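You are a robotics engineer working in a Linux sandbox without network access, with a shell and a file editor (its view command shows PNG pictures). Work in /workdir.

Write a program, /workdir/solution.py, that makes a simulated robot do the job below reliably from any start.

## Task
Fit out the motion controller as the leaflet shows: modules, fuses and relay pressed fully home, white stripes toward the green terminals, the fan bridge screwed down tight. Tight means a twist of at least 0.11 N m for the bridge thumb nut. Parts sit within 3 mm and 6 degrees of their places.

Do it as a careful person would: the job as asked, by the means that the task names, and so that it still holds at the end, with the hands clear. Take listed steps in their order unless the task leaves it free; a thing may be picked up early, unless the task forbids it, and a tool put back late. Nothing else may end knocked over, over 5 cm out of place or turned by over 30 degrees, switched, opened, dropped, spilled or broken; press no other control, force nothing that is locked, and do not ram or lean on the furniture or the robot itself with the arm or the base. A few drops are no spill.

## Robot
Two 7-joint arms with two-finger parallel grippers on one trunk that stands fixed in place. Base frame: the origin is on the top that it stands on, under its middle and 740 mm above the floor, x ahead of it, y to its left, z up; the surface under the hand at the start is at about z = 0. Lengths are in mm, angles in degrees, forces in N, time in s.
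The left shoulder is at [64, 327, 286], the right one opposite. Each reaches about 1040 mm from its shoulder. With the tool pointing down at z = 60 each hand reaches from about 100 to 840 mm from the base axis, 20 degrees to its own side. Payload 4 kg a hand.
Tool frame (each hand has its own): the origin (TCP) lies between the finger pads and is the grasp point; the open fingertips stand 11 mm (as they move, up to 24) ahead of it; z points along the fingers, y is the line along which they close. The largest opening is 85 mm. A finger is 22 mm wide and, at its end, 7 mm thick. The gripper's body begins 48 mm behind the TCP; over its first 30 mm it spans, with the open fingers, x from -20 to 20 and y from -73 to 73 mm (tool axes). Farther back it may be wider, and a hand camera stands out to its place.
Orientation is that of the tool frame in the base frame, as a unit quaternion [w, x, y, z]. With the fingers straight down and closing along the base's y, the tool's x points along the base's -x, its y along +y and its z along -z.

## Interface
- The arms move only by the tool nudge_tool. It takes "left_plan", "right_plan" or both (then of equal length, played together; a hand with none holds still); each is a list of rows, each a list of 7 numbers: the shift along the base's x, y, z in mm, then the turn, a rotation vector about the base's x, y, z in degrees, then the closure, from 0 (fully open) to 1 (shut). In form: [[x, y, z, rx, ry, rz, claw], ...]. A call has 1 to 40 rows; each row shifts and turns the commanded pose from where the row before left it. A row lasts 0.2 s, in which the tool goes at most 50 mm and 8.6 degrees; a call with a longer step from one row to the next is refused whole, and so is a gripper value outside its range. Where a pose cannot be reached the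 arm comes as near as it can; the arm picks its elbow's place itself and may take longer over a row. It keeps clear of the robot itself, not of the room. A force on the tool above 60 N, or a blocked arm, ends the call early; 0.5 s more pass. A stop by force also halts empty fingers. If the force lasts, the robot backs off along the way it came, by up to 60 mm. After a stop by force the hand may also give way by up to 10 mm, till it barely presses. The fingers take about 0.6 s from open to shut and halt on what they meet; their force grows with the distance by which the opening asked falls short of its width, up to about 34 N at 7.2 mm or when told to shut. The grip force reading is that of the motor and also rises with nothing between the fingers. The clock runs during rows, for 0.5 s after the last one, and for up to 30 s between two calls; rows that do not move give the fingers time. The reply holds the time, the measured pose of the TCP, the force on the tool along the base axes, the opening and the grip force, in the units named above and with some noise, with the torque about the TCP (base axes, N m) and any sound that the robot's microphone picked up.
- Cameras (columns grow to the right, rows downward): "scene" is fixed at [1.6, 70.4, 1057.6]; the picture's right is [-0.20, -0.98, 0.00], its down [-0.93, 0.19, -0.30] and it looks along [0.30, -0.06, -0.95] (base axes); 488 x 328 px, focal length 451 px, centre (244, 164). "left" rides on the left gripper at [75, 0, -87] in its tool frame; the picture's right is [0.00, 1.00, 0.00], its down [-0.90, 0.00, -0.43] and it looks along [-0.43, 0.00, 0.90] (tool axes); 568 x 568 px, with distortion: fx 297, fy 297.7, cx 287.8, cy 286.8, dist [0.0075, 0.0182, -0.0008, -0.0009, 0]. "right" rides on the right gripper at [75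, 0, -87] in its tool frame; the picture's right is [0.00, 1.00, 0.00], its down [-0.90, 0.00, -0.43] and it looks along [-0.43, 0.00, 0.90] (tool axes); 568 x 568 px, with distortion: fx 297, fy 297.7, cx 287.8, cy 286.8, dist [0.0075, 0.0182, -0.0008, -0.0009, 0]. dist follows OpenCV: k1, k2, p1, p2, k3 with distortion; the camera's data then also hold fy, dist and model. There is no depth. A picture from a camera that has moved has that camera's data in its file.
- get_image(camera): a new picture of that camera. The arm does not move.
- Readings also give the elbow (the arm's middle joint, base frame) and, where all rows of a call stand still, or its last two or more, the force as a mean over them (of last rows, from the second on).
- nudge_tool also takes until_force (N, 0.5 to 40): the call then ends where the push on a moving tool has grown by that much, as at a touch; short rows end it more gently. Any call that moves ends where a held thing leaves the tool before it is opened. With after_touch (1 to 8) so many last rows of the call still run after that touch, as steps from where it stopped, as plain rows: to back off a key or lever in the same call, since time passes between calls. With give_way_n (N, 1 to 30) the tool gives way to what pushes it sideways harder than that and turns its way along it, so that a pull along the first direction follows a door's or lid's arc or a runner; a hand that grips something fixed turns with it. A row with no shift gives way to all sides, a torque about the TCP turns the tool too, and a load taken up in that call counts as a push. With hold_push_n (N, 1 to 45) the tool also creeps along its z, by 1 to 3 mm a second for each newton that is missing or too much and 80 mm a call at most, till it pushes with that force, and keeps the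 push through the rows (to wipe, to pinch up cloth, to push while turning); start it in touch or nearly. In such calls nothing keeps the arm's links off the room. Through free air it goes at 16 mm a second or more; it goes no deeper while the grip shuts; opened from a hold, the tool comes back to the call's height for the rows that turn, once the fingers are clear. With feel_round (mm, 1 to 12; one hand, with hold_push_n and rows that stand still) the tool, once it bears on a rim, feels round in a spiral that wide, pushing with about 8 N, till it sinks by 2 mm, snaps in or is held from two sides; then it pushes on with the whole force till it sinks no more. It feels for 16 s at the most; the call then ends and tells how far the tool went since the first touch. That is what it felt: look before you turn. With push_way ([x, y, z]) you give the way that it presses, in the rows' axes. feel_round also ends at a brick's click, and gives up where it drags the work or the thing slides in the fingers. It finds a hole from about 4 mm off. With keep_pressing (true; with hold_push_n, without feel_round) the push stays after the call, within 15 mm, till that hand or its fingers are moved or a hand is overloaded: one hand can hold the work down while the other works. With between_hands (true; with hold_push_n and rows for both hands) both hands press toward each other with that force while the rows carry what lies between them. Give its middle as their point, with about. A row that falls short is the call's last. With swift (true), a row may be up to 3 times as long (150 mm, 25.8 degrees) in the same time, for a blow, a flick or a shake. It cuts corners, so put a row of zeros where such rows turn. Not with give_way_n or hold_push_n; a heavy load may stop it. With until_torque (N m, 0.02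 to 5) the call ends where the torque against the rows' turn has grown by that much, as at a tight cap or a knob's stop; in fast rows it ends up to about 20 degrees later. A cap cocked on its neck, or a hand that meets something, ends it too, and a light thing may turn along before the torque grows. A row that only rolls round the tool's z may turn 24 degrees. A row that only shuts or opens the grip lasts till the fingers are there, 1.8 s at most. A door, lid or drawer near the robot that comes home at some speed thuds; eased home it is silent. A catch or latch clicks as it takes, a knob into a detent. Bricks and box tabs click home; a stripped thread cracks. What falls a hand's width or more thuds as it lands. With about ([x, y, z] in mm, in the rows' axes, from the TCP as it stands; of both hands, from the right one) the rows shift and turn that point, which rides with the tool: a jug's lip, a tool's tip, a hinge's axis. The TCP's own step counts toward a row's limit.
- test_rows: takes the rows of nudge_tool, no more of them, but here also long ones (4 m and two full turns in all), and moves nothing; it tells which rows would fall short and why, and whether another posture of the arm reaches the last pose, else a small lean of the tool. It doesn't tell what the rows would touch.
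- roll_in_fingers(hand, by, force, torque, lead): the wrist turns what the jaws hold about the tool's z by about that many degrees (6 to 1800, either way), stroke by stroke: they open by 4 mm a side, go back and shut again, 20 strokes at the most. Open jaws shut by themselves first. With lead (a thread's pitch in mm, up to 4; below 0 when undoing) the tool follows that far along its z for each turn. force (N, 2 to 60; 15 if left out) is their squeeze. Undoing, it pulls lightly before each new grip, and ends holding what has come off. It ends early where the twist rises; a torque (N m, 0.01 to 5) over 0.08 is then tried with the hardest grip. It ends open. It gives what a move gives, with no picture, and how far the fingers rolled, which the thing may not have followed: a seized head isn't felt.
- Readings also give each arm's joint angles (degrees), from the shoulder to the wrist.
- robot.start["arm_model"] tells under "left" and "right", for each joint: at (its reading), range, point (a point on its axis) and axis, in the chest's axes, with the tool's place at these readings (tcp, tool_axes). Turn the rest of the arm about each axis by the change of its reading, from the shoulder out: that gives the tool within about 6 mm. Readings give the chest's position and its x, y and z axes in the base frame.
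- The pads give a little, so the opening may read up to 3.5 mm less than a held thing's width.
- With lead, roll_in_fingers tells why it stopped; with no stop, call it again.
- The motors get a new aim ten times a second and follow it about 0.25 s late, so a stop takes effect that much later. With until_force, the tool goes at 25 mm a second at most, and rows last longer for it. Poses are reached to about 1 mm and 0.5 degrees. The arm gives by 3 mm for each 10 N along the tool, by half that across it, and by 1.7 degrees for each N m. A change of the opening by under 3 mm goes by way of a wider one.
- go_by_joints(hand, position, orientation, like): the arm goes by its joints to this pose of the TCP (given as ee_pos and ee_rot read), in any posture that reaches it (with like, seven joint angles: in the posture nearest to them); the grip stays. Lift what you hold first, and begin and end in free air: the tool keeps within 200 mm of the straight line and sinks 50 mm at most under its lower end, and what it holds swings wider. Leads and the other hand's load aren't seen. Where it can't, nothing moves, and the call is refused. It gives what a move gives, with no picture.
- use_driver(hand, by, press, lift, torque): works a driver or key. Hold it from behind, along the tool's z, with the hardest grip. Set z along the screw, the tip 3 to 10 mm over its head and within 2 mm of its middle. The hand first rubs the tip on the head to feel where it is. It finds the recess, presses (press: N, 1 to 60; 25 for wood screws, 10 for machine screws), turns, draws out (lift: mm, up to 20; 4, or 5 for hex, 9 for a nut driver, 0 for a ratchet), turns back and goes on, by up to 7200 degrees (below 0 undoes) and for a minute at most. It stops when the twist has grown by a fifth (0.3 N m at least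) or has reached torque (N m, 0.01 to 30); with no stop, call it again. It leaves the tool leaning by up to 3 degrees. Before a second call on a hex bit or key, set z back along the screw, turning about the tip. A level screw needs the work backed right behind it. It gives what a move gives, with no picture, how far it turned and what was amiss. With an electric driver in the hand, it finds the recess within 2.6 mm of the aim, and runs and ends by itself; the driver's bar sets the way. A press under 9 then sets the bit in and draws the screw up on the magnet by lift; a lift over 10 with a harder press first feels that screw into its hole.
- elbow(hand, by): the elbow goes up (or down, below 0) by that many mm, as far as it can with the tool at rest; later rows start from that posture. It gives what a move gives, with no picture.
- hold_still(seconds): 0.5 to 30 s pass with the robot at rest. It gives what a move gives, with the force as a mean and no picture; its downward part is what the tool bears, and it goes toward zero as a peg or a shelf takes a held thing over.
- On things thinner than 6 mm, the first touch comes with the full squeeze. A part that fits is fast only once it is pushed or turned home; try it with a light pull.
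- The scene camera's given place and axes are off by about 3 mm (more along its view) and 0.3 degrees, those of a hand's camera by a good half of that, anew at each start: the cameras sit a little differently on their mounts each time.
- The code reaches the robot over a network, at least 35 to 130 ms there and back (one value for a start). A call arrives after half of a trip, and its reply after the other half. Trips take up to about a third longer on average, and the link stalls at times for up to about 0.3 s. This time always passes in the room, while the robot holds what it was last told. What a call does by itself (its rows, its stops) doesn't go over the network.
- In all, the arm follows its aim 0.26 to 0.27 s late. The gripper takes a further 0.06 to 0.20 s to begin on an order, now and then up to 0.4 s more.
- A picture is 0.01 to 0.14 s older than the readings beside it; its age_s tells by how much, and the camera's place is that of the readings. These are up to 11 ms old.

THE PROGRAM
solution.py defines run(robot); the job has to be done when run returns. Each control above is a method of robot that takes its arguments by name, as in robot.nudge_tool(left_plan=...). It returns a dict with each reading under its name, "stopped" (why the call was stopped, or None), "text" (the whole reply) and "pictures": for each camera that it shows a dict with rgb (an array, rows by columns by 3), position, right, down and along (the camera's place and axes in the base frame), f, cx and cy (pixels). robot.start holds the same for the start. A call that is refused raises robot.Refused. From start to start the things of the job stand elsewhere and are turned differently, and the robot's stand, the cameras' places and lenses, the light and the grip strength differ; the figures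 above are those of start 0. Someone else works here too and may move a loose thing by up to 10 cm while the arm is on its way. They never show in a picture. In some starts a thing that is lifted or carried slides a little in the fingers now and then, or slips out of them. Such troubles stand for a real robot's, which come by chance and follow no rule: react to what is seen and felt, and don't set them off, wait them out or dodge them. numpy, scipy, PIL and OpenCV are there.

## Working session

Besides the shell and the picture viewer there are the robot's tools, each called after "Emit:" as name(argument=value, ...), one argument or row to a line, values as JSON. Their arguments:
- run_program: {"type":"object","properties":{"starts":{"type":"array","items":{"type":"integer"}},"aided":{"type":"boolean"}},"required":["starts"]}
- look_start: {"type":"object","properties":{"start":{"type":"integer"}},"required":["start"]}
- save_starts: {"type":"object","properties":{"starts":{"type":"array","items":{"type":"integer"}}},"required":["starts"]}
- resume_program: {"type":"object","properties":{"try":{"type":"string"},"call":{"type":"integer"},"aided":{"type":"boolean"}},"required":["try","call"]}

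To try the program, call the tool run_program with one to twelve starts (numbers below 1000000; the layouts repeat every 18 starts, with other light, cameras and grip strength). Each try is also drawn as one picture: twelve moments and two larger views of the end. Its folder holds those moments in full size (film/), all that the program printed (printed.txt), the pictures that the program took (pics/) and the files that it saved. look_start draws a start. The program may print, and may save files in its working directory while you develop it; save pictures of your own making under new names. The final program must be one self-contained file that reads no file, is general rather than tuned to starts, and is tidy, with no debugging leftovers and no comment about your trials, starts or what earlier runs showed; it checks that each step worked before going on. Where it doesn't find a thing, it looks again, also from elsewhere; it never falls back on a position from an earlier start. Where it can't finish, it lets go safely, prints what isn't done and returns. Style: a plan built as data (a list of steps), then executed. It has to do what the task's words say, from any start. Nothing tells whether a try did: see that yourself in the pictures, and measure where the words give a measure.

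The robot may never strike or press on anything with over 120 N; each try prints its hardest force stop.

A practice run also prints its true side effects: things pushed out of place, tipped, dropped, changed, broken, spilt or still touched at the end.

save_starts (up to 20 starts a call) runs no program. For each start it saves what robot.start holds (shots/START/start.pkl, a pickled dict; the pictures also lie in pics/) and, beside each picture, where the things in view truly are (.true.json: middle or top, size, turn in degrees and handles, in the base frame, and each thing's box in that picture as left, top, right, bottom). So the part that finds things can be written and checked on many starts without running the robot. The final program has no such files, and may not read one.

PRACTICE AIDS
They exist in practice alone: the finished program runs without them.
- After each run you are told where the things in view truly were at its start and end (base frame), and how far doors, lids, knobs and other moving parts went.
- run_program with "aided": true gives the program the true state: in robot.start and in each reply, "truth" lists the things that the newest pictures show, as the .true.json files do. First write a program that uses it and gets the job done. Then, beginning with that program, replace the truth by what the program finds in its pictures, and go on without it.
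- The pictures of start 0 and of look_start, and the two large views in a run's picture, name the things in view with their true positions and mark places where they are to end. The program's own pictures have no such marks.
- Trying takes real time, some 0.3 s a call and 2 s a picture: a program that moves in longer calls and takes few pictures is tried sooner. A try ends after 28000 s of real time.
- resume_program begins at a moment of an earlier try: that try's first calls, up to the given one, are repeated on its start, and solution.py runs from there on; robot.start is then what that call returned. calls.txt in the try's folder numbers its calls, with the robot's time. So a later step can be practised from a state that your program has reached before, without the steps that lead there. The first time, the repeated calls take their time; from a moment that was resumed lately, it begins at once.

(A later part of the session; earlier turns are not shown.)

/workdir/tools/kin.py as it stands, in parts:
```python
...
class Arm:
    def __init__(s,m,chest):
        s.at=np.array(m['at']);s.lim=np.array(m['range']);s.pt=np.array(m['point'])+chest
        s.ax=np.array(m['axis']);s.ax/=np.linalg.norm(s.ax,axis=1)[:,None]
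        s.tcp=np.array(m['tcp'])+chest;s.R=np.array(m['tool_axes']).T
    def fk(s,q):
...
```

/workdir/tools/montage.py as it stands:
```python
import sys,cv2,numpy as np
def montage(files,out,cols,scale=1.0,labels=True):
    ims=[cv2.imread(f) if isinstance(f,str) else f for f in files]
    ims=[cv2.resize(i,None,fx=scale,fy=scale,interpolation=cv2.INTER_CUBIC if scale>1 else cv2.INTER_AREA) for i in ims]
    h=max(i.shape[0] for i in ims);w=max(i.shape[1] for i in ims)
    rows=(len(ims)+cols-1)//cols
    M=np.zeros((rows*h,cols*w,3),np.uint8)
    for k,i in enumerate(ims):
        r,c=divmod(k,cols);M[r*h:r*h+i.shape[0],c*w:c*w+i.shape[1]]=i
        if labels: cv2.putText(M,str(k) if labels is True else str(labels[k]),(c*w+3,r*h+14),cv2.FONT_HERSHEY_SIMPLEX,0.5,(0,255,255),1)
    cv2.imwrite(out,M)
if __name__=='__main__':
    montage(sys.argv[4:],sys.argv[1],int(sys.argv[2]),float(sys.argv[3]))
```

Emit:
run_program(
  starts=[10,1,12],
  aided=true,
)

```text
start 10: the program ran to its end; ended at 117 s after 60 calls; force stops 1, the hardest at 60 N; side effects: none; picture: runs/007_start10/film.png
truly, at the start (base frame, mm): motion controller middle [338.0, 0.0, 29.0], turned -90.0 degrees; brass spacer middle [558.0, -233.0, 15.0], turned 98.0 degrees; brass spacer middle [200.0, -288.0, 15.0], turned 63.0 degrees; fan bridge middle [288.0, -348.0, 18.0], turned -85.0 degrees; red driver module middle [306.0, 414.0, 11.0], turned 97.0 degrees; purple driver module middle [216.0, 381.0, 11.0], turned 60.0 degrees; red driver module middle [196.0, 14.0, 11.0], turned -112.0 degrees; purple driver module middle [484.0, 279.0, 11.0], turned 68.0 degrees; purple driver module middle [245.0, -107.0, 11.0], turned -56.0 degrees; blue fuse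 middle [236.0, 128.0, 3.0], turned 29.0 degrees; yellow fuse middle [364.0, 227.0, 11.0], turned 26.0 degrees; relay middle [469.0, 235.0, 15.0], turned 74.0 degrees; processor module middle [451.0, 109.0, 10.0], turned -126.0 degrees; radio module middle [364.0, 284.0, 18.0], turned 11.0 degrees; bridge thumb nut middle [436.0, -205.0, 16.0], turned -175.0 degrees; bridge thumb nut middle [458.0, -83.0, 8.0], turned -117.0 degrees
truly, at the end (base frame, mm): motion controller middle [338.0, 0.0, 29.0], turned -90.0 degrees; brass spacer middle [558.0, -233.0, 15.0], turned 98.0 degrees; brass spacer middle [200.0, -288.0, 15.0], turned 63.0 degrees; fan bridge middle [288.0, -348.0, 18.0], turned -85.0 degrees; red driver module middle [306.0, 414.0, 11.0], turned 97.0 degrees; purple driver module middle [216.0, 381.0, 11.0], turned 60.0 degrees; red driver module middle [196.0, 14.0, 11.0], turned -112.0 degrees; purple driver module middle [484.0, 279.0, 11.0], turned 68.0 degrees; purple driver module middle [245.0, -107.0, 11.0], turned -56.0 degrees; blue fuse middle [228.0, 121.0, 3.0], turned 40.0 degrees; yellow fuse middle [361.0, 226.0, 11.0], turned 26.0 degrees; relay middle [467.0, 231.0, 15.0], turned 74.0 degrees; processor module middle [451.0, 109.0, 10.0], turned -126.0 degrees; bridge thumb nut middle [436.0, -205.0, 16.0], turned -175.0 degrees; bridge thumb nut middle [458.0, -83.0, 8.0], turned -117.0 degrees; module board middle [334.0, 236.0, 8.0], turned -90.0 degrees
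relay 24.0 24.0
short left [236. 128.  25.] [237.  128.2  30. ] time_s: 73.5
left_ee_pos: [237.0, 128.2, 30.0]
left_ee_rot: [-0.006, 0.862, -0.506, 0.002]
left_wrist_force: [1.3, 2.4, 17.0]
left_mean force: [0.92, 3.41, 15.81]
left_torque: [0.29, -0.3, 0.05]
left_width: 39.3
left_gripper_force: 3.4
left_joint angles: [50.2, 30.4, 1.2, 139.5, 0.8, 10.2, 10.9]
lef
STOPPED nudge_tool stopped in row 3 (left hand): the held thing left the tool; the commanded pose is now the measured one
short left [236. 128. 130.] [235.5 128.2  47.4] time_s: 76.0
left_ee_pos: [235.5, 128.2, 47.4]
left_ee_rot: [0.0, 0.862, -0.508, -0.001]
left_wrist_force: [0.8, -0.6, -0.6]
left_torque: [0.07, 0.1, 0.0]
left_width: 0.0
left_gripper_force: 25.2
left_joint angles: [48.3, 26.8, -0.5, 138.8, 1.2, 14.5, 11.1]
left_elbow: [187.1, 190.3, 659.9]
right_ee
blue 0.0 0.0
STOPPED nudge_tool stopped in row 5 (left hand): the force on the tool passed its limit at 60 N (the readings are from after the stop); the commanded pose is now the measured one
short left [236. 128.  25.] [237.7 127.9  31.8] time_s: 113.5
left_ee_pos: [237.7, 127.9, 31.8]
left_ee_rot: [0.002, 0.863, -0.505, -0.002]
left_wrist_force: [0.2, -0.7, 3.5]
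left_mean force: [-0.08, 0.06, 21.03]
left_torque: [0.03, -0.02, -0.01]
left_width: 0.0
left_gripper_force: 25.2
left_joint angles: [47.2, 30.1, -1.1, 139.1, 1.4, 11.0, 11.2

start 1: the program ran to its end; ended at 124 s after 60 calls; force stops 0; side effects: none; picture: runs/007_start1/film.png
truly, at the start (base frame, mm): motion controller middle [376.0, -154.0, 29.0], turned -110.0 degrees; brass spacer middle [225.0, -285.0, 15.0], turned 42.0 degrees; brass spacer middle [231.0, -167.0, 15.0], turned -16.0 degrees; fan bridge middle [434.0, -469.0, 15.0], turned 43.0 degrees; red driver module middle [471.0, 52.0, 11.0], turned 63.0 degrees; purple driver module middle [271.0, 248.0, 10.0], turned -164.0 degrees; red driver module middle [167.0, -155.0, 11.0], turned -28.0 degrees; purple driver module middle [217.0, -40.0, 11.0], turned 135.0 degrees; purple driver module middle [221.0, 111.0, 11.0], turned 143.0 degrees; blue fuse middle [310.0, 152.0, 11.0], turned -73.0 degrees; yellow fuse middle [446.0, 6.0, 3.0], turned -147.0 degrees; relay middle [222.0, -101.0, 15.0], turned -150.0 degrees; processor module middle [408.0, 206.0, 13.0], turned 134.0 degrees; radio module middle [227.0, 175.0, 10.0], turned 168.0 degrees; bridge thumb nut middle [194.0, -403.0, 8.0], turned 25.0 degrees; bridge thumb nut middle [182.0, -227.0, 8.0], turned 18.0 degrees
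truly, at the end (base frame, mm): motion controller middle [376.0, -154.0, 29.0], turned -110.0 degrees; brass spacer middle [225.0, -285.0, 15.0], turned 42.0 degrees; brass spacer middle [231.0, -167.0, 15.0], turned -16.0 degrees; fan bridge middle [434.0, -469.0, 15.0], turned 43.0 degrees; red driver module middle [470.0, 52.0, 11.0], turned 63.0 degrees; purple driver module middle [271.0, 248.0, 10.0], turned -164.0 degrees; red driver module middle [167.0, -155.0, 11.0], turned -28.0 degrees; purple driver module middle [217.0, -40.0, 11.0], turned 135.0 degrees; purple driver module middle [221.0, 111.0, 11.0], turned 143.0 degrees; blue fuse middle [310.0, 152.0, 11.0], turned -73.0 degrees; yellow fuse middle [446.0, 6.0, 3.0], turned -147.0 degrees; relay middle [222.0, -101.0, 15.0], turned -150.0 degrees; processor module middle [408.0, 206.0, 13.0], turned 134.0 degrees; radio module middle [228.0, 175.0, 10.0], turned 168.0 degrees; bridge thumb nut middle [194.0, -403.0, 8.0], turned 25.0 degrees; bridge thumb nut middle [182.0, -227.0, 8.0], turned 18.0 degrees
red 13.1 12.8
refused left [330.          46.58980933 254.6885008 ] [ -5.  37.   0. 140. -85.  80.  -3.] [-18.   40.7 -90.6 137.6  51.6  56.4 -95.9] it found no way there; nothing moved
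radio 14.0 14.0

start 12: the program ran to its end; ended at 124 s after 60 calls; force stops 0; side effects: none; picture: runs/007_start12/film.png
truly, at the start (base frame, mm): motion controller middle [338.0, -100.0, 29.0], turned -90.0 degrees; brass spacer middle [209.0, -373.0, 15.0], turned 130.0 degrees; brass spacer middle [218.0, -184.0, 15.0], turned -16.0 degrees; fan bridge middle [391.0, -469.0, 13.0], turned 146.0 degrees; red driver module middle [435.0, 11.0, 11.0], turned -148.0 degrees; purple driver module middle [308.0, 285.0, 11.0], turned -9.0 degrees; red driver module middle [193.0, -30.0, 11.0], turned 121.0 degrees; purple driver module middle [435.0, -93.0, 11.0], turned 148.0 degrees; purple driver module middle [212.0, 68.0, 10.0], turned -41.0 degrees; blue fuse middle [376.0, 231.0, 11.0], turned 80.0 degrees; yellow fuse middle [268.0, 257.0, 3.0], turned 117.0 degrees; relay middle [202.0, 142.0, 12.0], turned -165.0 degrees; processor module middle [357.0, 160.0, 18.0], turned 166.0 degrees; radio module middle [289.0, 45.0, 18.0], turned 164.0 degrees; bridge thumb nut middle [263.0, -421.0, 16.0], turned -1.0 degrees; bridge thumb nut middle [407.0, -317.0, 16.0], turned -153.0 degrees
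truly, at the end (base frame, mm): motion controller middle [338.0, -100.0, 29.0], turned -90.0 degrees; brass spacer middle [209.0, -373.0, 15.0], turned 130.0 degrees; brass spacer middle [218.0, -184.0, 15.0], turned -16.0 degrees; fan bridge middle [391.0, -469.0, 13.0], turned 146.0 degrees; red driver module middle [435.0, 11.0, 11.0], turned -148.0 degrees; purple driver module middle [308.0, 285.0, 11.0], turned -9.0 degrees; red driver module middle [193.0, -30.0, 11.0], turned 121.0 degrees; purple driver module middle [435.0, -93.0, 11.0], turned 148.0 degrees; purple driver module middle [212.0, 68.0, 10.0], turned -41.0 degrees; blue fuse middle [376.0, 231.0, 11.0], turned 80.0 degrees; yellow fuse middle [268.0, 257.0, 3.0], turned 117.0 degrees; relay middle [202.0, 142.0, 12.0], turned -165.0 degrees; processor module middle [359.0, 160.0, 18.0], turned 166.0 degrees; radio module middle [289.0, 45.0, 18.0], turned 164.0 degrees; bridge thumb nut middle [263.0, -421.0, 16.0], turned -1.0 degrees; bridge thumb nut middle [408.0, -316.0, 16.0], turned -153.0 degrees
processor 17.1 16.9
short left [357. 160. 130.] [355.1 159.4 127.5] time_s: 68.8
left_ee_pos: [355.1, 159.4, 127.5]
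left_ee_rot: [0.0, -0.616, 0.788, -0.001]
left_wrist_force: [0.1, -0.2, 0.5]
left_mean force: [-0.44, 0.08, 0.68]
left_torque: [0.03, -0.02, -0.02]
left_width: 51.1
left_gripper_force: 0.1
left_joint angles: [29.9, 19.9, 0.0, 121.2, 0.0, 38.9, 74.1]
le
short left [330. 115. 233.] [332.5 114.2 230.4] time_s: 106.9
left_ee_pos: [332.5, 114.2, 230.4]
left_ee_rot: [-0.001, -0.705, 0.709, 0.001]
left_wrist_force: [0.5, 0.2, -0.6]
left_mean force: [0.04, 0.35, 0.15]
left_torque: [0.01, -0.01, -0.01]
left_width: 51.1
left_gripper_force: 0.0
left_joint angles: [37.5, 10.6, -0.7, 109.9, 0.1, 59.5, 52.1]
short left [330.  13. 176.] [329.5  15.9 179.4] time_s: 109.6
left_ee_pos: [329.5, 15.9, 179.4]
left_ee_rot: [0.268, 0.654, -0.653, 0.273]
left_wrist_force: [0.0, 0.2, -0.2]
left_mean force: [-0.22, -0.36, 0.06]
left_torque: [0.01, -0.04, -0.03]
left_width: 51.1
left_gripper_force: 0.1
left_joint angles: [-9.1, 25.2, -36.6, 132.7, -75.9, 27.0, 13
short left [330. 155. 233.] [327.3 153.6 234.1] time_s: 112.2
left_ee_pos: [327.3, 153.6, 234.1]
left_ee_rot: [0.001, 0.708, -0.706, -0.001]
left_wrist_force: [-0.4, 0.3, 0.5]
left_mean force: [-0.14, 0.36, 0.6]
left_torque: [-0.01, 0.04, 0.03]
left_width: 51.1
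left_gripper_force: 0.1
left_joint angles: [29.5, 7.0, -4.0, 113.6, 0.4, 59.6, 56.2]
l
nut 22.0 22.0
```

```bash
cd /workdir; python3 - <<'E'
import sys;sys.path.insert(0,'tools')
from dev import *
from montage import montage
ims=[];L=[]
for r in(10,1,12):
    S=pickle.load(open(f'runs/007_start{r}/shots.pkl','rb'))
    for s in S:
        if 'blue' in s['tag'] or 'before' in s['tag'] or '135' in s['tag']: continue
        im=s['rgb'][:,:,::-1]
        c=im[230:420,190:380] if 'held' in s['tag'] else im[20:290,150:420]
        ims.append(cv2.resize((255*np.clip(c/210,0,1)**.75).astype(np.uint8),(290,290),interpolation=cv2.INTER_CUBIC));L.append(s['tag'])
montage(ims,'tmp/m.png',6,1,L)
E
```

```text
(no output)
```

View /workdir/tmp/m.png

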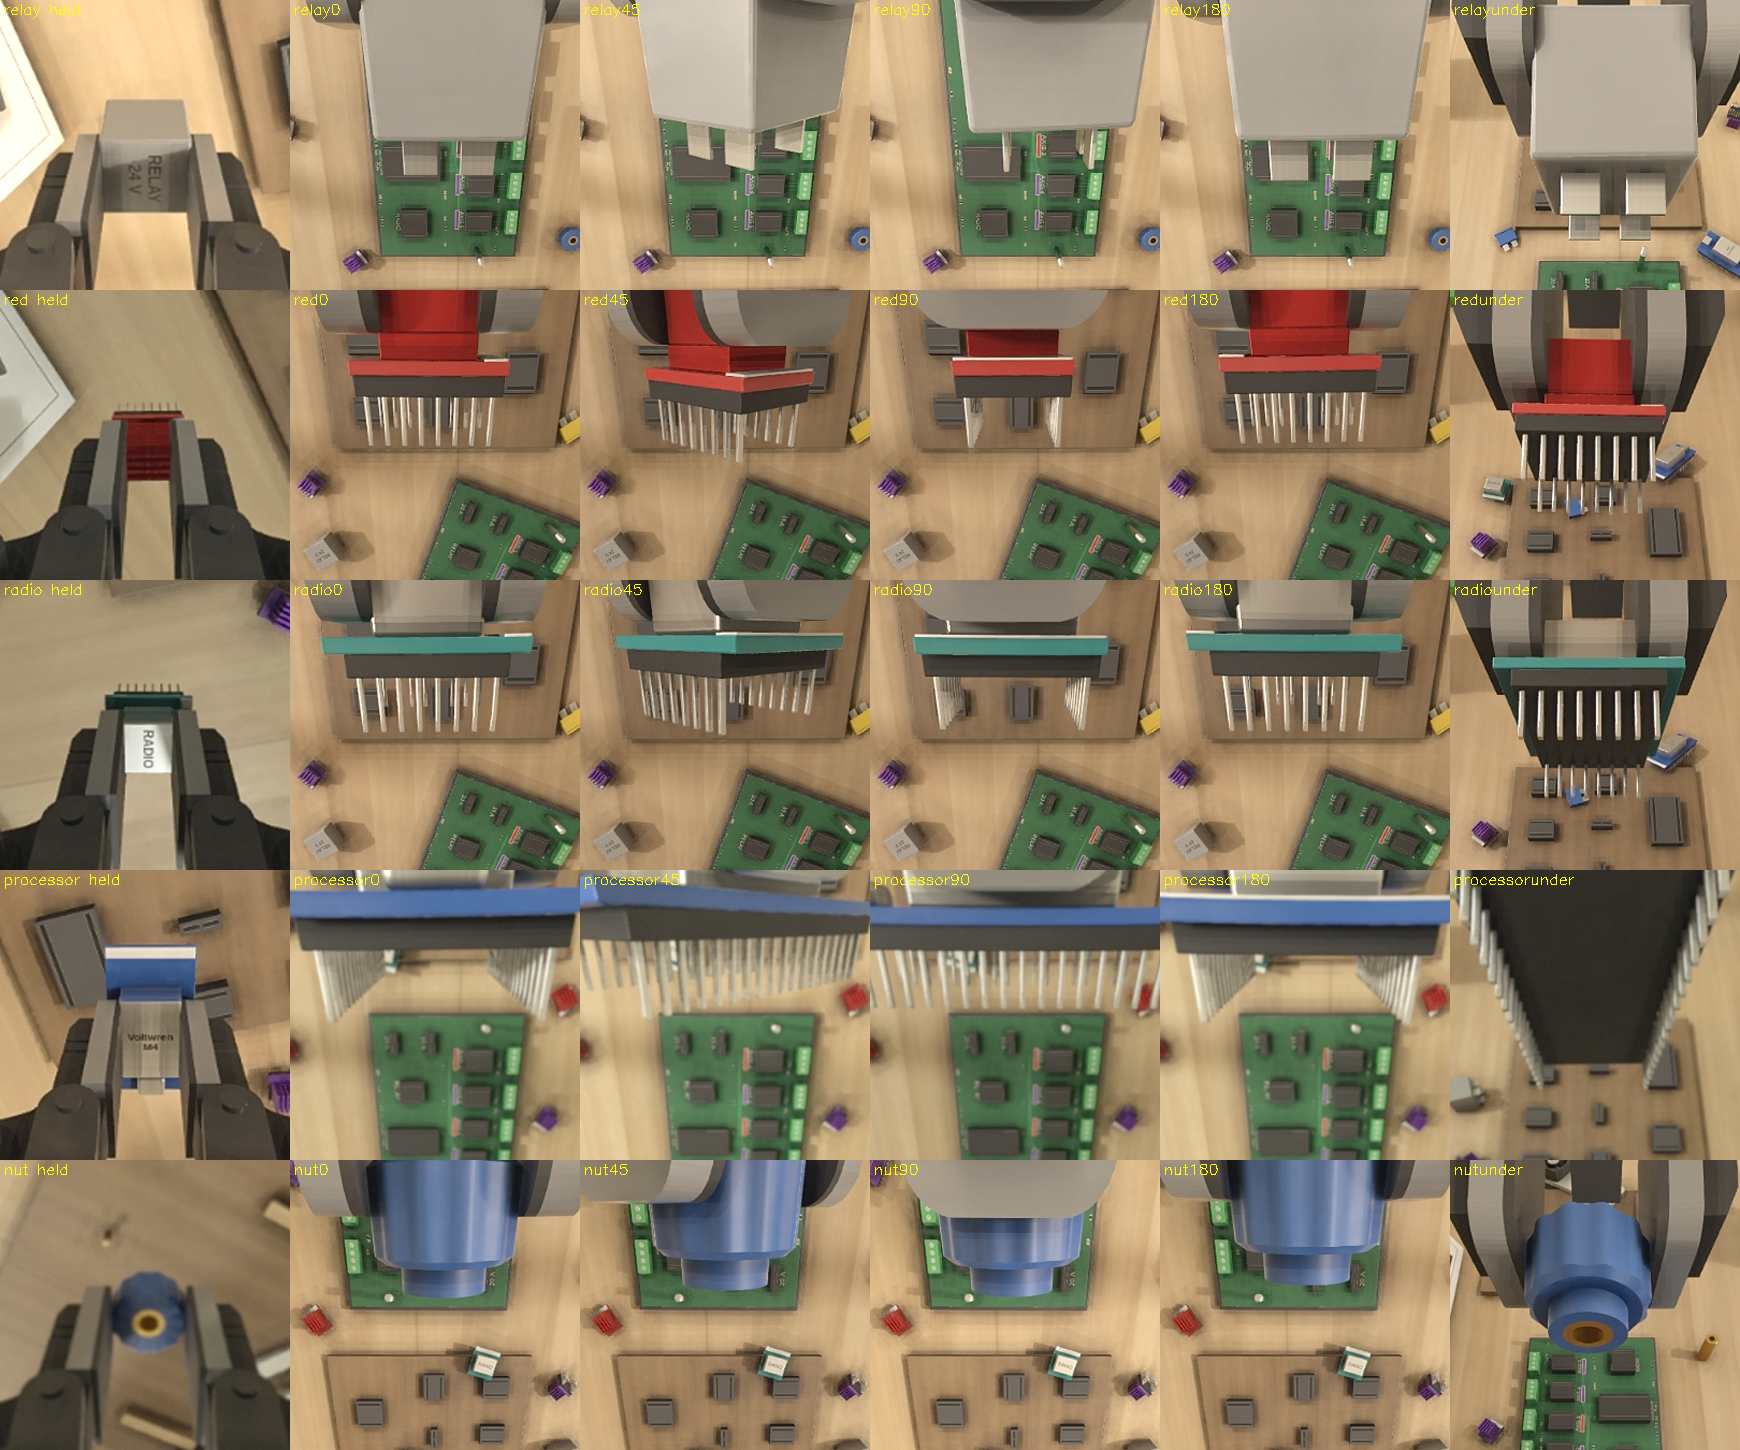

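```bash
mkdir -p /workdir/src; cd /workdir; cat > src/a_geometry.py <<'E'
"""Fits out the motion controller: drivers, relay, fuses, modules, spacers, fan bridge and thumb nuts.

Lengths are in mm, angles in degrees, forces in N. Poses are 4 x 4 matrices.
"""
import itertools
from dataclasses import dataclass, field

import cv2
import numpy as np
from scipy.spatial.transform import Rotation

cv2.setNumThreads(1)
HANDS = ("left", "right")
X, Y, Z = np.eye(3)


class Failed(Exception):
    """A step did not work out; the message tells what was seen or felt."""


# ---------------------------------------------------------------- geometry

def unit(v):
    return v / np.linalg.norm(v, axis=-1, keepdims=True)


def pose(place=(0, 0, 0), axes=np.eye(3)):
    T = np.eye(4)
    T[:3, :3], T[:3, 3] = axes, place
    return T


def shift(x=0.0, y=0.0, z=0.0):
    return pose((x, y, z))


def turn(axis, degrees=1.0):
    return pose(axes=cv2.Rodrigues(np.radians(degrees) * np.asarray(axis, float))[0])


def inv(T):
    return pose(-T[:3, :3].T @ T[:3, 3], T[:3, :3].T)


def carry(T, points):
    return np.asarray(points) @ T[:3, :3].T + T[:3, 3]


def turned_about(T, point, rotvec):
    return shift(*point) @ turn(rotvec) @ shift(*-np.asarray(point)) @ T


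def rotvec(axes):
    return Rotation.from_matrix(axes).as_rotvec(degrees=True)


def angle(a, b):
    return np.degrees(np.arccos(np.clip(np.dot(unit(a), unit(b)), -1, 1)))


def gap(A, B):
    """Distance and angle between two poses."""
    cosine = (np.trace(A[:3, :3].T @ B[:3, :3]) - 1) / 2
    return np.linalg.norm(A[:3, 3] - B[:3, 3]), np.degrees(np.arccos(np.clip(cosine, -1, 1)))


def swing(a, b):
    """The shortest turn from direction a to direction b, as a rotation vector."""
    axis = np.cross(a, b)
    return axis / (np.linalg.norm(axis) + 1e-12) * angle(a, b)


def box_points(low, high, step):
    """Points on the faces of a box."""
    ticks = [np.linspace(a, b, max(2, int(np.ceil((b - a) / step)) + 1)) for a, b in zip(low, high)]
    grid = np.stack(np.meshgrid(*ticks, indexing="ij"), -1).reshape(-1, 3)
    return grid[((grid == low) | (grid == high)).any(1)]


DOWN = turn(Y, 180)
E
cat > src/b_arms.py <<'E'


# ---------------------------------------------------------------- arms and what they must keep clear of

FULL_OPENING = 85.0


def tip_reach(opening):
    """How far the fingertips stand ahead of the TCP."""
    return float(np.interp(opening, (0, 10, 20, 30, 40, 60, 85), (24.2, 24.3, 24.0, 23.4, 22.4, 18.8, 11.0)))


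def finger_boxes(opening):
    """Pads, finger backs and knuckles in the tool frame, as (low corner, high corner)."""
    tip, half = tip_reach(opening), opening / 2
    boxes = []
    for width, thick, back, front in ((11, 7.5, 18, 0), (11, 14, 38, 18), (18, 32, 62, 38)):
        boxes.append(((-width, half, tip - back), (width, half + thick, tip - front)))
        boxes.append(((-width, -half - thick, tip - back), (width, -half, tip - front)))
    return boxes


BODY_BOXES = (((-20, -73, -78), (20, 73, -40)), ((-42, -60, -140), (42, 60, -78)), ((40, -25, -125), (100, 25, -78)))
BODY_POINTS = np.vstack([box_points(*box, 12) for box in BODY_BOXES])


def finger_points(opening, step=2.5):
    return np.vstack([box_points(*box, step * (1 if k < 4 else 2)) for k, box in enumerate(finger_boxes(opening))])


class Relief:
    """Height of whatever stands on the table, on a grid of 1 mm."""

    CORNER, SIZE = np.array([-150, -850]), (1000, 1700)

    def __init__(self, heights=None):
        self.heights = np.zeros(self.SIZE, np.float32) if heights is None else heights

    def add(self, points, top=None):
        """Raises the outline of the points to their top."""
        hull = cv2.convexHull(np.round(points[:, 1::-1] - self.CORNER[::-1]).astype(np.int32))
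        col, row, cols, rows = cv2.boundingRect(hull)
        col, row = max(col, 0), max(row, 0)
        patch = self.heights[row:row + rows, col:col + cols]
        if patch.size:
            mask = cv2.fillConvexPoly(np.zeros(patch.shape, np.uint8), hull - (col, row), 1)
            np.maximum(patch, mask * np.float32(points[:, 2].max() if top is None else top), out=patch)

    def grown(self, margin):
        return Relief(cv2.dilate(self.heights, np.ones((2 * margin + 1,) * 2, np.uint8)))

    def clearance(self, points):
        cells = np.clip(np.rint(points[:, :2] - self.CORNER).astype(int), 0, np.subtract(self.SIZE, 1))
        return float(np.min(points[:, 2] - self.heights[cells[:, 0], cells[:, 1]]))


class Arm:
    """Kinematics of one arm, taken as a ball shoulder, an elbow and a ball wrist."""

    SWIVELS = np.arange(-60, 61, 10)

    def __init__(self, model, chest):
        self.limits = np.array(model["range"])
        points, axes = np.array(model["point"]) + chest, unit(np.array(model["axis"]))
        T, upright_points, upright_axes = np.eye(4), [], []
        for point, axis, reading in zip(points, axes, model["at"]):
            upright_points.append(carry(T, point))
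            upright_axes.append(T[:3, :3] @ axis)
            T = T @ turned_about(np.eye(4), point, -reading * axis)
        tool = T @ pose(np.array(model["tcp"]) + chest, np.array(model["tool_axes"]).T)
        self.signs = np.sign(np.sum(upright_axes, 1))
        self.shoulder = np.append(upright_points[0][:2], upright_points[1][2])
        self.upper, self.fore, self.hand = np.diff([upright_points[k][2] for k in (1, 3, 5)] + [tool[2, 3]])
        self.flange = np.round(tool[:3, :3])

    def forward(self, joints):
        """Tool pose, elbow and wrist."""
        q = np.asarray(joints) * self.signs
        T = shift(*self.shoulder) @ turn(Z, q[0]) @ turn(Y, q[1]) @ turn(Z, q[2]) @ shift(z=self.upper)
        elbow = T[:3, 3]
        T = T @ turn(Y, q[3]) @ shift(z=self.fore)
        return T @ turn(Z, q[4]) @ turn(Y, q[5]) @ turn(Z, q[6]) @ pose(self.hand * Z, self.flange), elbow, T[:3, 3]

    def postures(self, T):
        """Joint angles for each swivel of the elbow and each flip of shoulder and wrist, with their strain."""
        line = T[:3, 3] - self.hand * T[:3, 2] - self.shoulder
        length = np.linalg.norm(line)
        cosine = (length ** 2 - self.upper ** 2 - self.fore ** 2) / (2 * self.upper * self.fore)
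        if not -0.81 < cosine < 0.97:
            return np.zeros((4 * len(self.SWIVELS), 7)), np.full(4 * len(self.SWIVELS), np.inf)
        bend, along = np.degrees(np.arccos(cosine)), line / length
        up = unit(Z - along * along[2])
        foot = (self.upper ** 2 - self.fore ** 2 + length ** 2) / (2 * length)
        swivel = np.radians(self.SWIVELS)[:, None]
        elbow = foot * along + np.sqrt(self.upper ** 2 - foot ** 2) * (np.cos(swivel) * up + np.sin(swivel) * np.cross(along, up))
        upper = elbow / self.upper
        hinge = unit(np.cross(upper, line))
        shoulder = np.stack([np.cross(hinge, upper), hinge, upper], 2)
        wrist = (shoulder @ turn(Y, bend)[:3, :3]).transpose(0, 2, 1) @ T[:3, :3] @ self.flange.T
        joints = np.vstack([np.c_[a, np.full(len(a), bend), b] for a in self.ball(shoulder) for b in self.ball(wrist)])
        joints = (joints * self.signs + 180) % 360 - 180
        room = np.minimum(joints - self.limits[:, 0], self.limits[:, 1] - joints)
        room[:, 3] *= 4
        room = room.min(1)
        strain = 2 * np.maximum(25 - room, 0) + 0.25 * np.tile(np.abs(self.SWIVELS), 4)
        strain += np.maximum(20 - np.abs(joints[:, 5]), 0)
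        return joints, np.where(room > 6, strain, np.inf)

    @staticmethod
    def ball(M):
        a = np.degrees(np.c_[np.arctan2(M[:, 1, 2], M[:, 0, 2]), np.arccos(np.clip(M[:, 2, 2], -1, 1)),
                             np.arctan2(M[:, 2, 1], -M[:, 2, 0])])
        return a, a * (1, -1, 1) + (180, 0, 180)

    def course(self, poses):
        """Postures at the first pose, with their strain when the tool goes on straight through the others."""
        first, strain = self.postures(poses[0])
        last = first
        for T in poses[1:]:
            joints, more = self.postures(T)
            steps = np.abs(last[:, None] - joints[None])
            steps = steps[..., 3:].max(2) + 0.5 * steps[..., :3].max(2) + np.where(np.isfinite(more), 0, 1e3)
            nearest = steps.argmin(1)
            strain = np.where(steps.min(1) < 60, np.maximum(strain, more[nearest]), np.inf)
            last = joints[nearest]
        return first, strain
E
cat > tmp/rig0.py <<'E'
class Rig:
    def __init__(self, robot):
        self.robot, self.now = robot, robot.start
        self.arms = {h: Arm(robot.start["arm_model"][h], robot.start["chest position"]) for h in HANDS}
        self.aim = {h: self.tool(h) for h in HANDS}
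        self.claw = dict.fromkeys(HANDS, 0.0)
        self.relief = Relief(); self.relief.heights[:]=60
        for x in range(530,740,10): self.relief.heights[x+150:,:]=max(60,min(280,(x-520)*1.7))
        self.relief=self.relief.grown(10)
        self.shots=[];self.truth=robot.start.get('truth')
    def tool(self, hand):
        w, *xyz = self.now[hand + "_ee_rot"]
        return pose(self.now[hand + "_ee_pos"], Rotation.from_quat([*xyz, w]).as_matrix())
    def joints(self, hand): return np.array(self.now[hand + "_joint angles"])
    def move(self,hand,T,rest=1,step=45):
        d=T[:3,3]-self.aim[hand][:3,3];r=rotvec(T[:3,:3]@self.aim[hand][:3,:3].T)
        n=int(max(np.linalg.norm(d)/step,np.linalg.norm(r)/8))+1
        self.now=self.robot.nudge_tool(**{hand+'_plan':[[*d/n,*r/n,self.claw[hand]]]*n+[[0]*6+[self.claw[hand]]]*rest})
        self.aim[hand]=T if not self.now['stopped'] else self.tool(hand)
        if self.now['stopped'] or gap(T,self.tool(hand))[0]>3: print('MOVE',hand,self.now['stopped'],gap(T,self.tool(hand)),self.joints(hand))
    def safe(self,hand,a,b):
        P=np.vstack([BODY_POINTS[::5],finger_points(85,12)])
        A=self.arms[hand]
        return min(self.relief.clearance(carry(A.forward(a+(b-a)*t)[0],P)) for t in np.linspace(0,1,12)[1:-1])>0
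    def travel(self,hand,options):
        A=self.arms[hand];q0=self.joints(hand);c=[]
        for extra,poses in options:
            q,s=A.course(poses);s=s+extra+0.15*np.abs(q-q0).max(1)
            c+=[(s[k],q[k],poses) for k in np.argsort(s)[:3] if np.isfinite(s[k])]
        c.sort(key=lambda t:t[0])
        for s,q,poses in c[:25]:
            if not self.safe(hand,q0,q): continue
            x,y,z,w=Rotation.from_matrix(poses[0][:3,:3]).as_quat()
            try: self.now=self.robot.go_by_joints(hand=hand,position=poses[0][:3,3].tolist(),orientation=[w,x,y,z],like=q.tolist())
            except self.robot.Refused as e: print('REF',q0,q.round(),e);continue
            self.aim[hand]=poses[0]
            if self.now['stopped']: print('STOP',self.now['stopped'])
            return poses
        print('NOWAY',hand,len(c),options[0][1][0][:3,3]);return None
    def shot(self,hand,tag):
        r=self.robot.get_image(camera=hand);p=dict(r['pictures'][hand]);p.update(tag=tag,hand=hand,tool=self.tool(hand),width=self.now[hand+'_width'],truth=r.get('truth'))
        p['png']=cv2.imencode('.png',p.pop('rgb'))[1]
        self.shots.append(p)
E
cat > tmp/collect.py <<'E'
import pickle
def run(robot):
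    g=Rig(robot);T=robot.start['truth'];side={'left':1,'right':-1}
    def park(h): g.travel(h,[(0,[shift(330,side[h]*480,260)@turn(Z,a)@DOWN]) for a in range(0,360,30)])
    B=[t for t in T if 'motion' in t['name']][0]['centre']
    park('right')
    for h in HANDS:
        s=side[h]
        for k,(x,y,yaw) in enumerate(((380,430,70),(380,230,70),(360,0,70),(300,-100,-10),(290,120,-30),(330,420,-70))):
            if g.travel(h,[(0,[shift(x,s*y,240)@turn(Z,s*yaw)@DOWN])]): g.shot(h,'survey')
        for yaw,lean in((80,25),(170,-10),(-90,5),(0,-15)):
            if g.travel(h,[(abs(d)+3*abs(l-lean),[shift(B[0],B[1],20)@turn(Z,s*yaw+d)@turn(Y,l)@DOWN@shift(-35,0,-105)]) for d in(0,20,-20,40,-40,60,-60) for l in(lean,0,-lean)]): g.shot(h,'board')
        for t in T:
            c=np.array(t['centre'])
            if 'controller' in t['name'] or 'board' in t['name']: continue
            dl,dr=[np.linalg.norm(c[:2]-g.arms[a].shoulder[:2]) for a in HANDS]
            mine='left' if abs(dl-420)<abs(dr-420) else 'right'
            if mine!=h: continue
            out=unit(np.append(c[:2]-g.arms[h].shoulder[:2],0));opts=[]
            for lean in(0,15,-15,30,-30):
                for yaw in range(0,360,30):
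                    F=shift(c[0],c[1],12)@turn(np.cross(Z,out),lean)@turn(Z,yaw)@DOWN
                    poses=[F@shift(-95,0,-85-abs(lean)*.5),F@shift(0,0,-85-abs(lean)*.5)]
                    if min(g.relief.clearance(carry(P,BODY_POINTS)) for P in poses)>0: opts.append((abs(lean),poses))
            poses=g.travel(h,opts)
            if poses:
                g.shot(h,t['name']+'|%d,%d'%tuple(c[:2]));g.move(h,poses[1]);g.shot(h,t['name']+'|%d,%d'%tuple(c[:2]))
        park(h)
    pickle.dump(dict(shots=g.shots,truth=T),open('shots.pkl','wb'))
E
cat src/a_geometry.py src/b_arms.py tmp/rig0.py tmp/collect.py > solution.py
python3 - <<'E'
import pickle,time,numpy as np
from solution import *
s=pickle.load(open('shots/0/start.pkl','rb'))
for h in HANDS:
    A=Arm(s['arm_model'][h],s['chest position']);T=A.forward(s[h+'_joint angles'])[0];print(T[:3,3],s[h+'_ee_pos'],A.upper,A.fore,A.hand)
    t=time.time();q,st=A.postures(T);print(time.time()-t,max(gap(A.forward(x)[0],T) for x in q))
E
```

```text
[433.49101007 338.82762407 310.06171206] [435.2, 325.9, 318.5] 420.7627059687537 314.364807712368 309.5000753063259
0.0014681816101074219 (np.float64(5.271441804947985e-13), np.float64(2.4148365394514667e-06))
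[458.27185829 -78.77494774 269.46245592] [452.9, -80.8, 271.9] 420.7880401349514 314.40525354465615 309.50001845045495
0.0010826587677001953 (np.float64(6.512231742243329e-13), np.float64(0.0))
```

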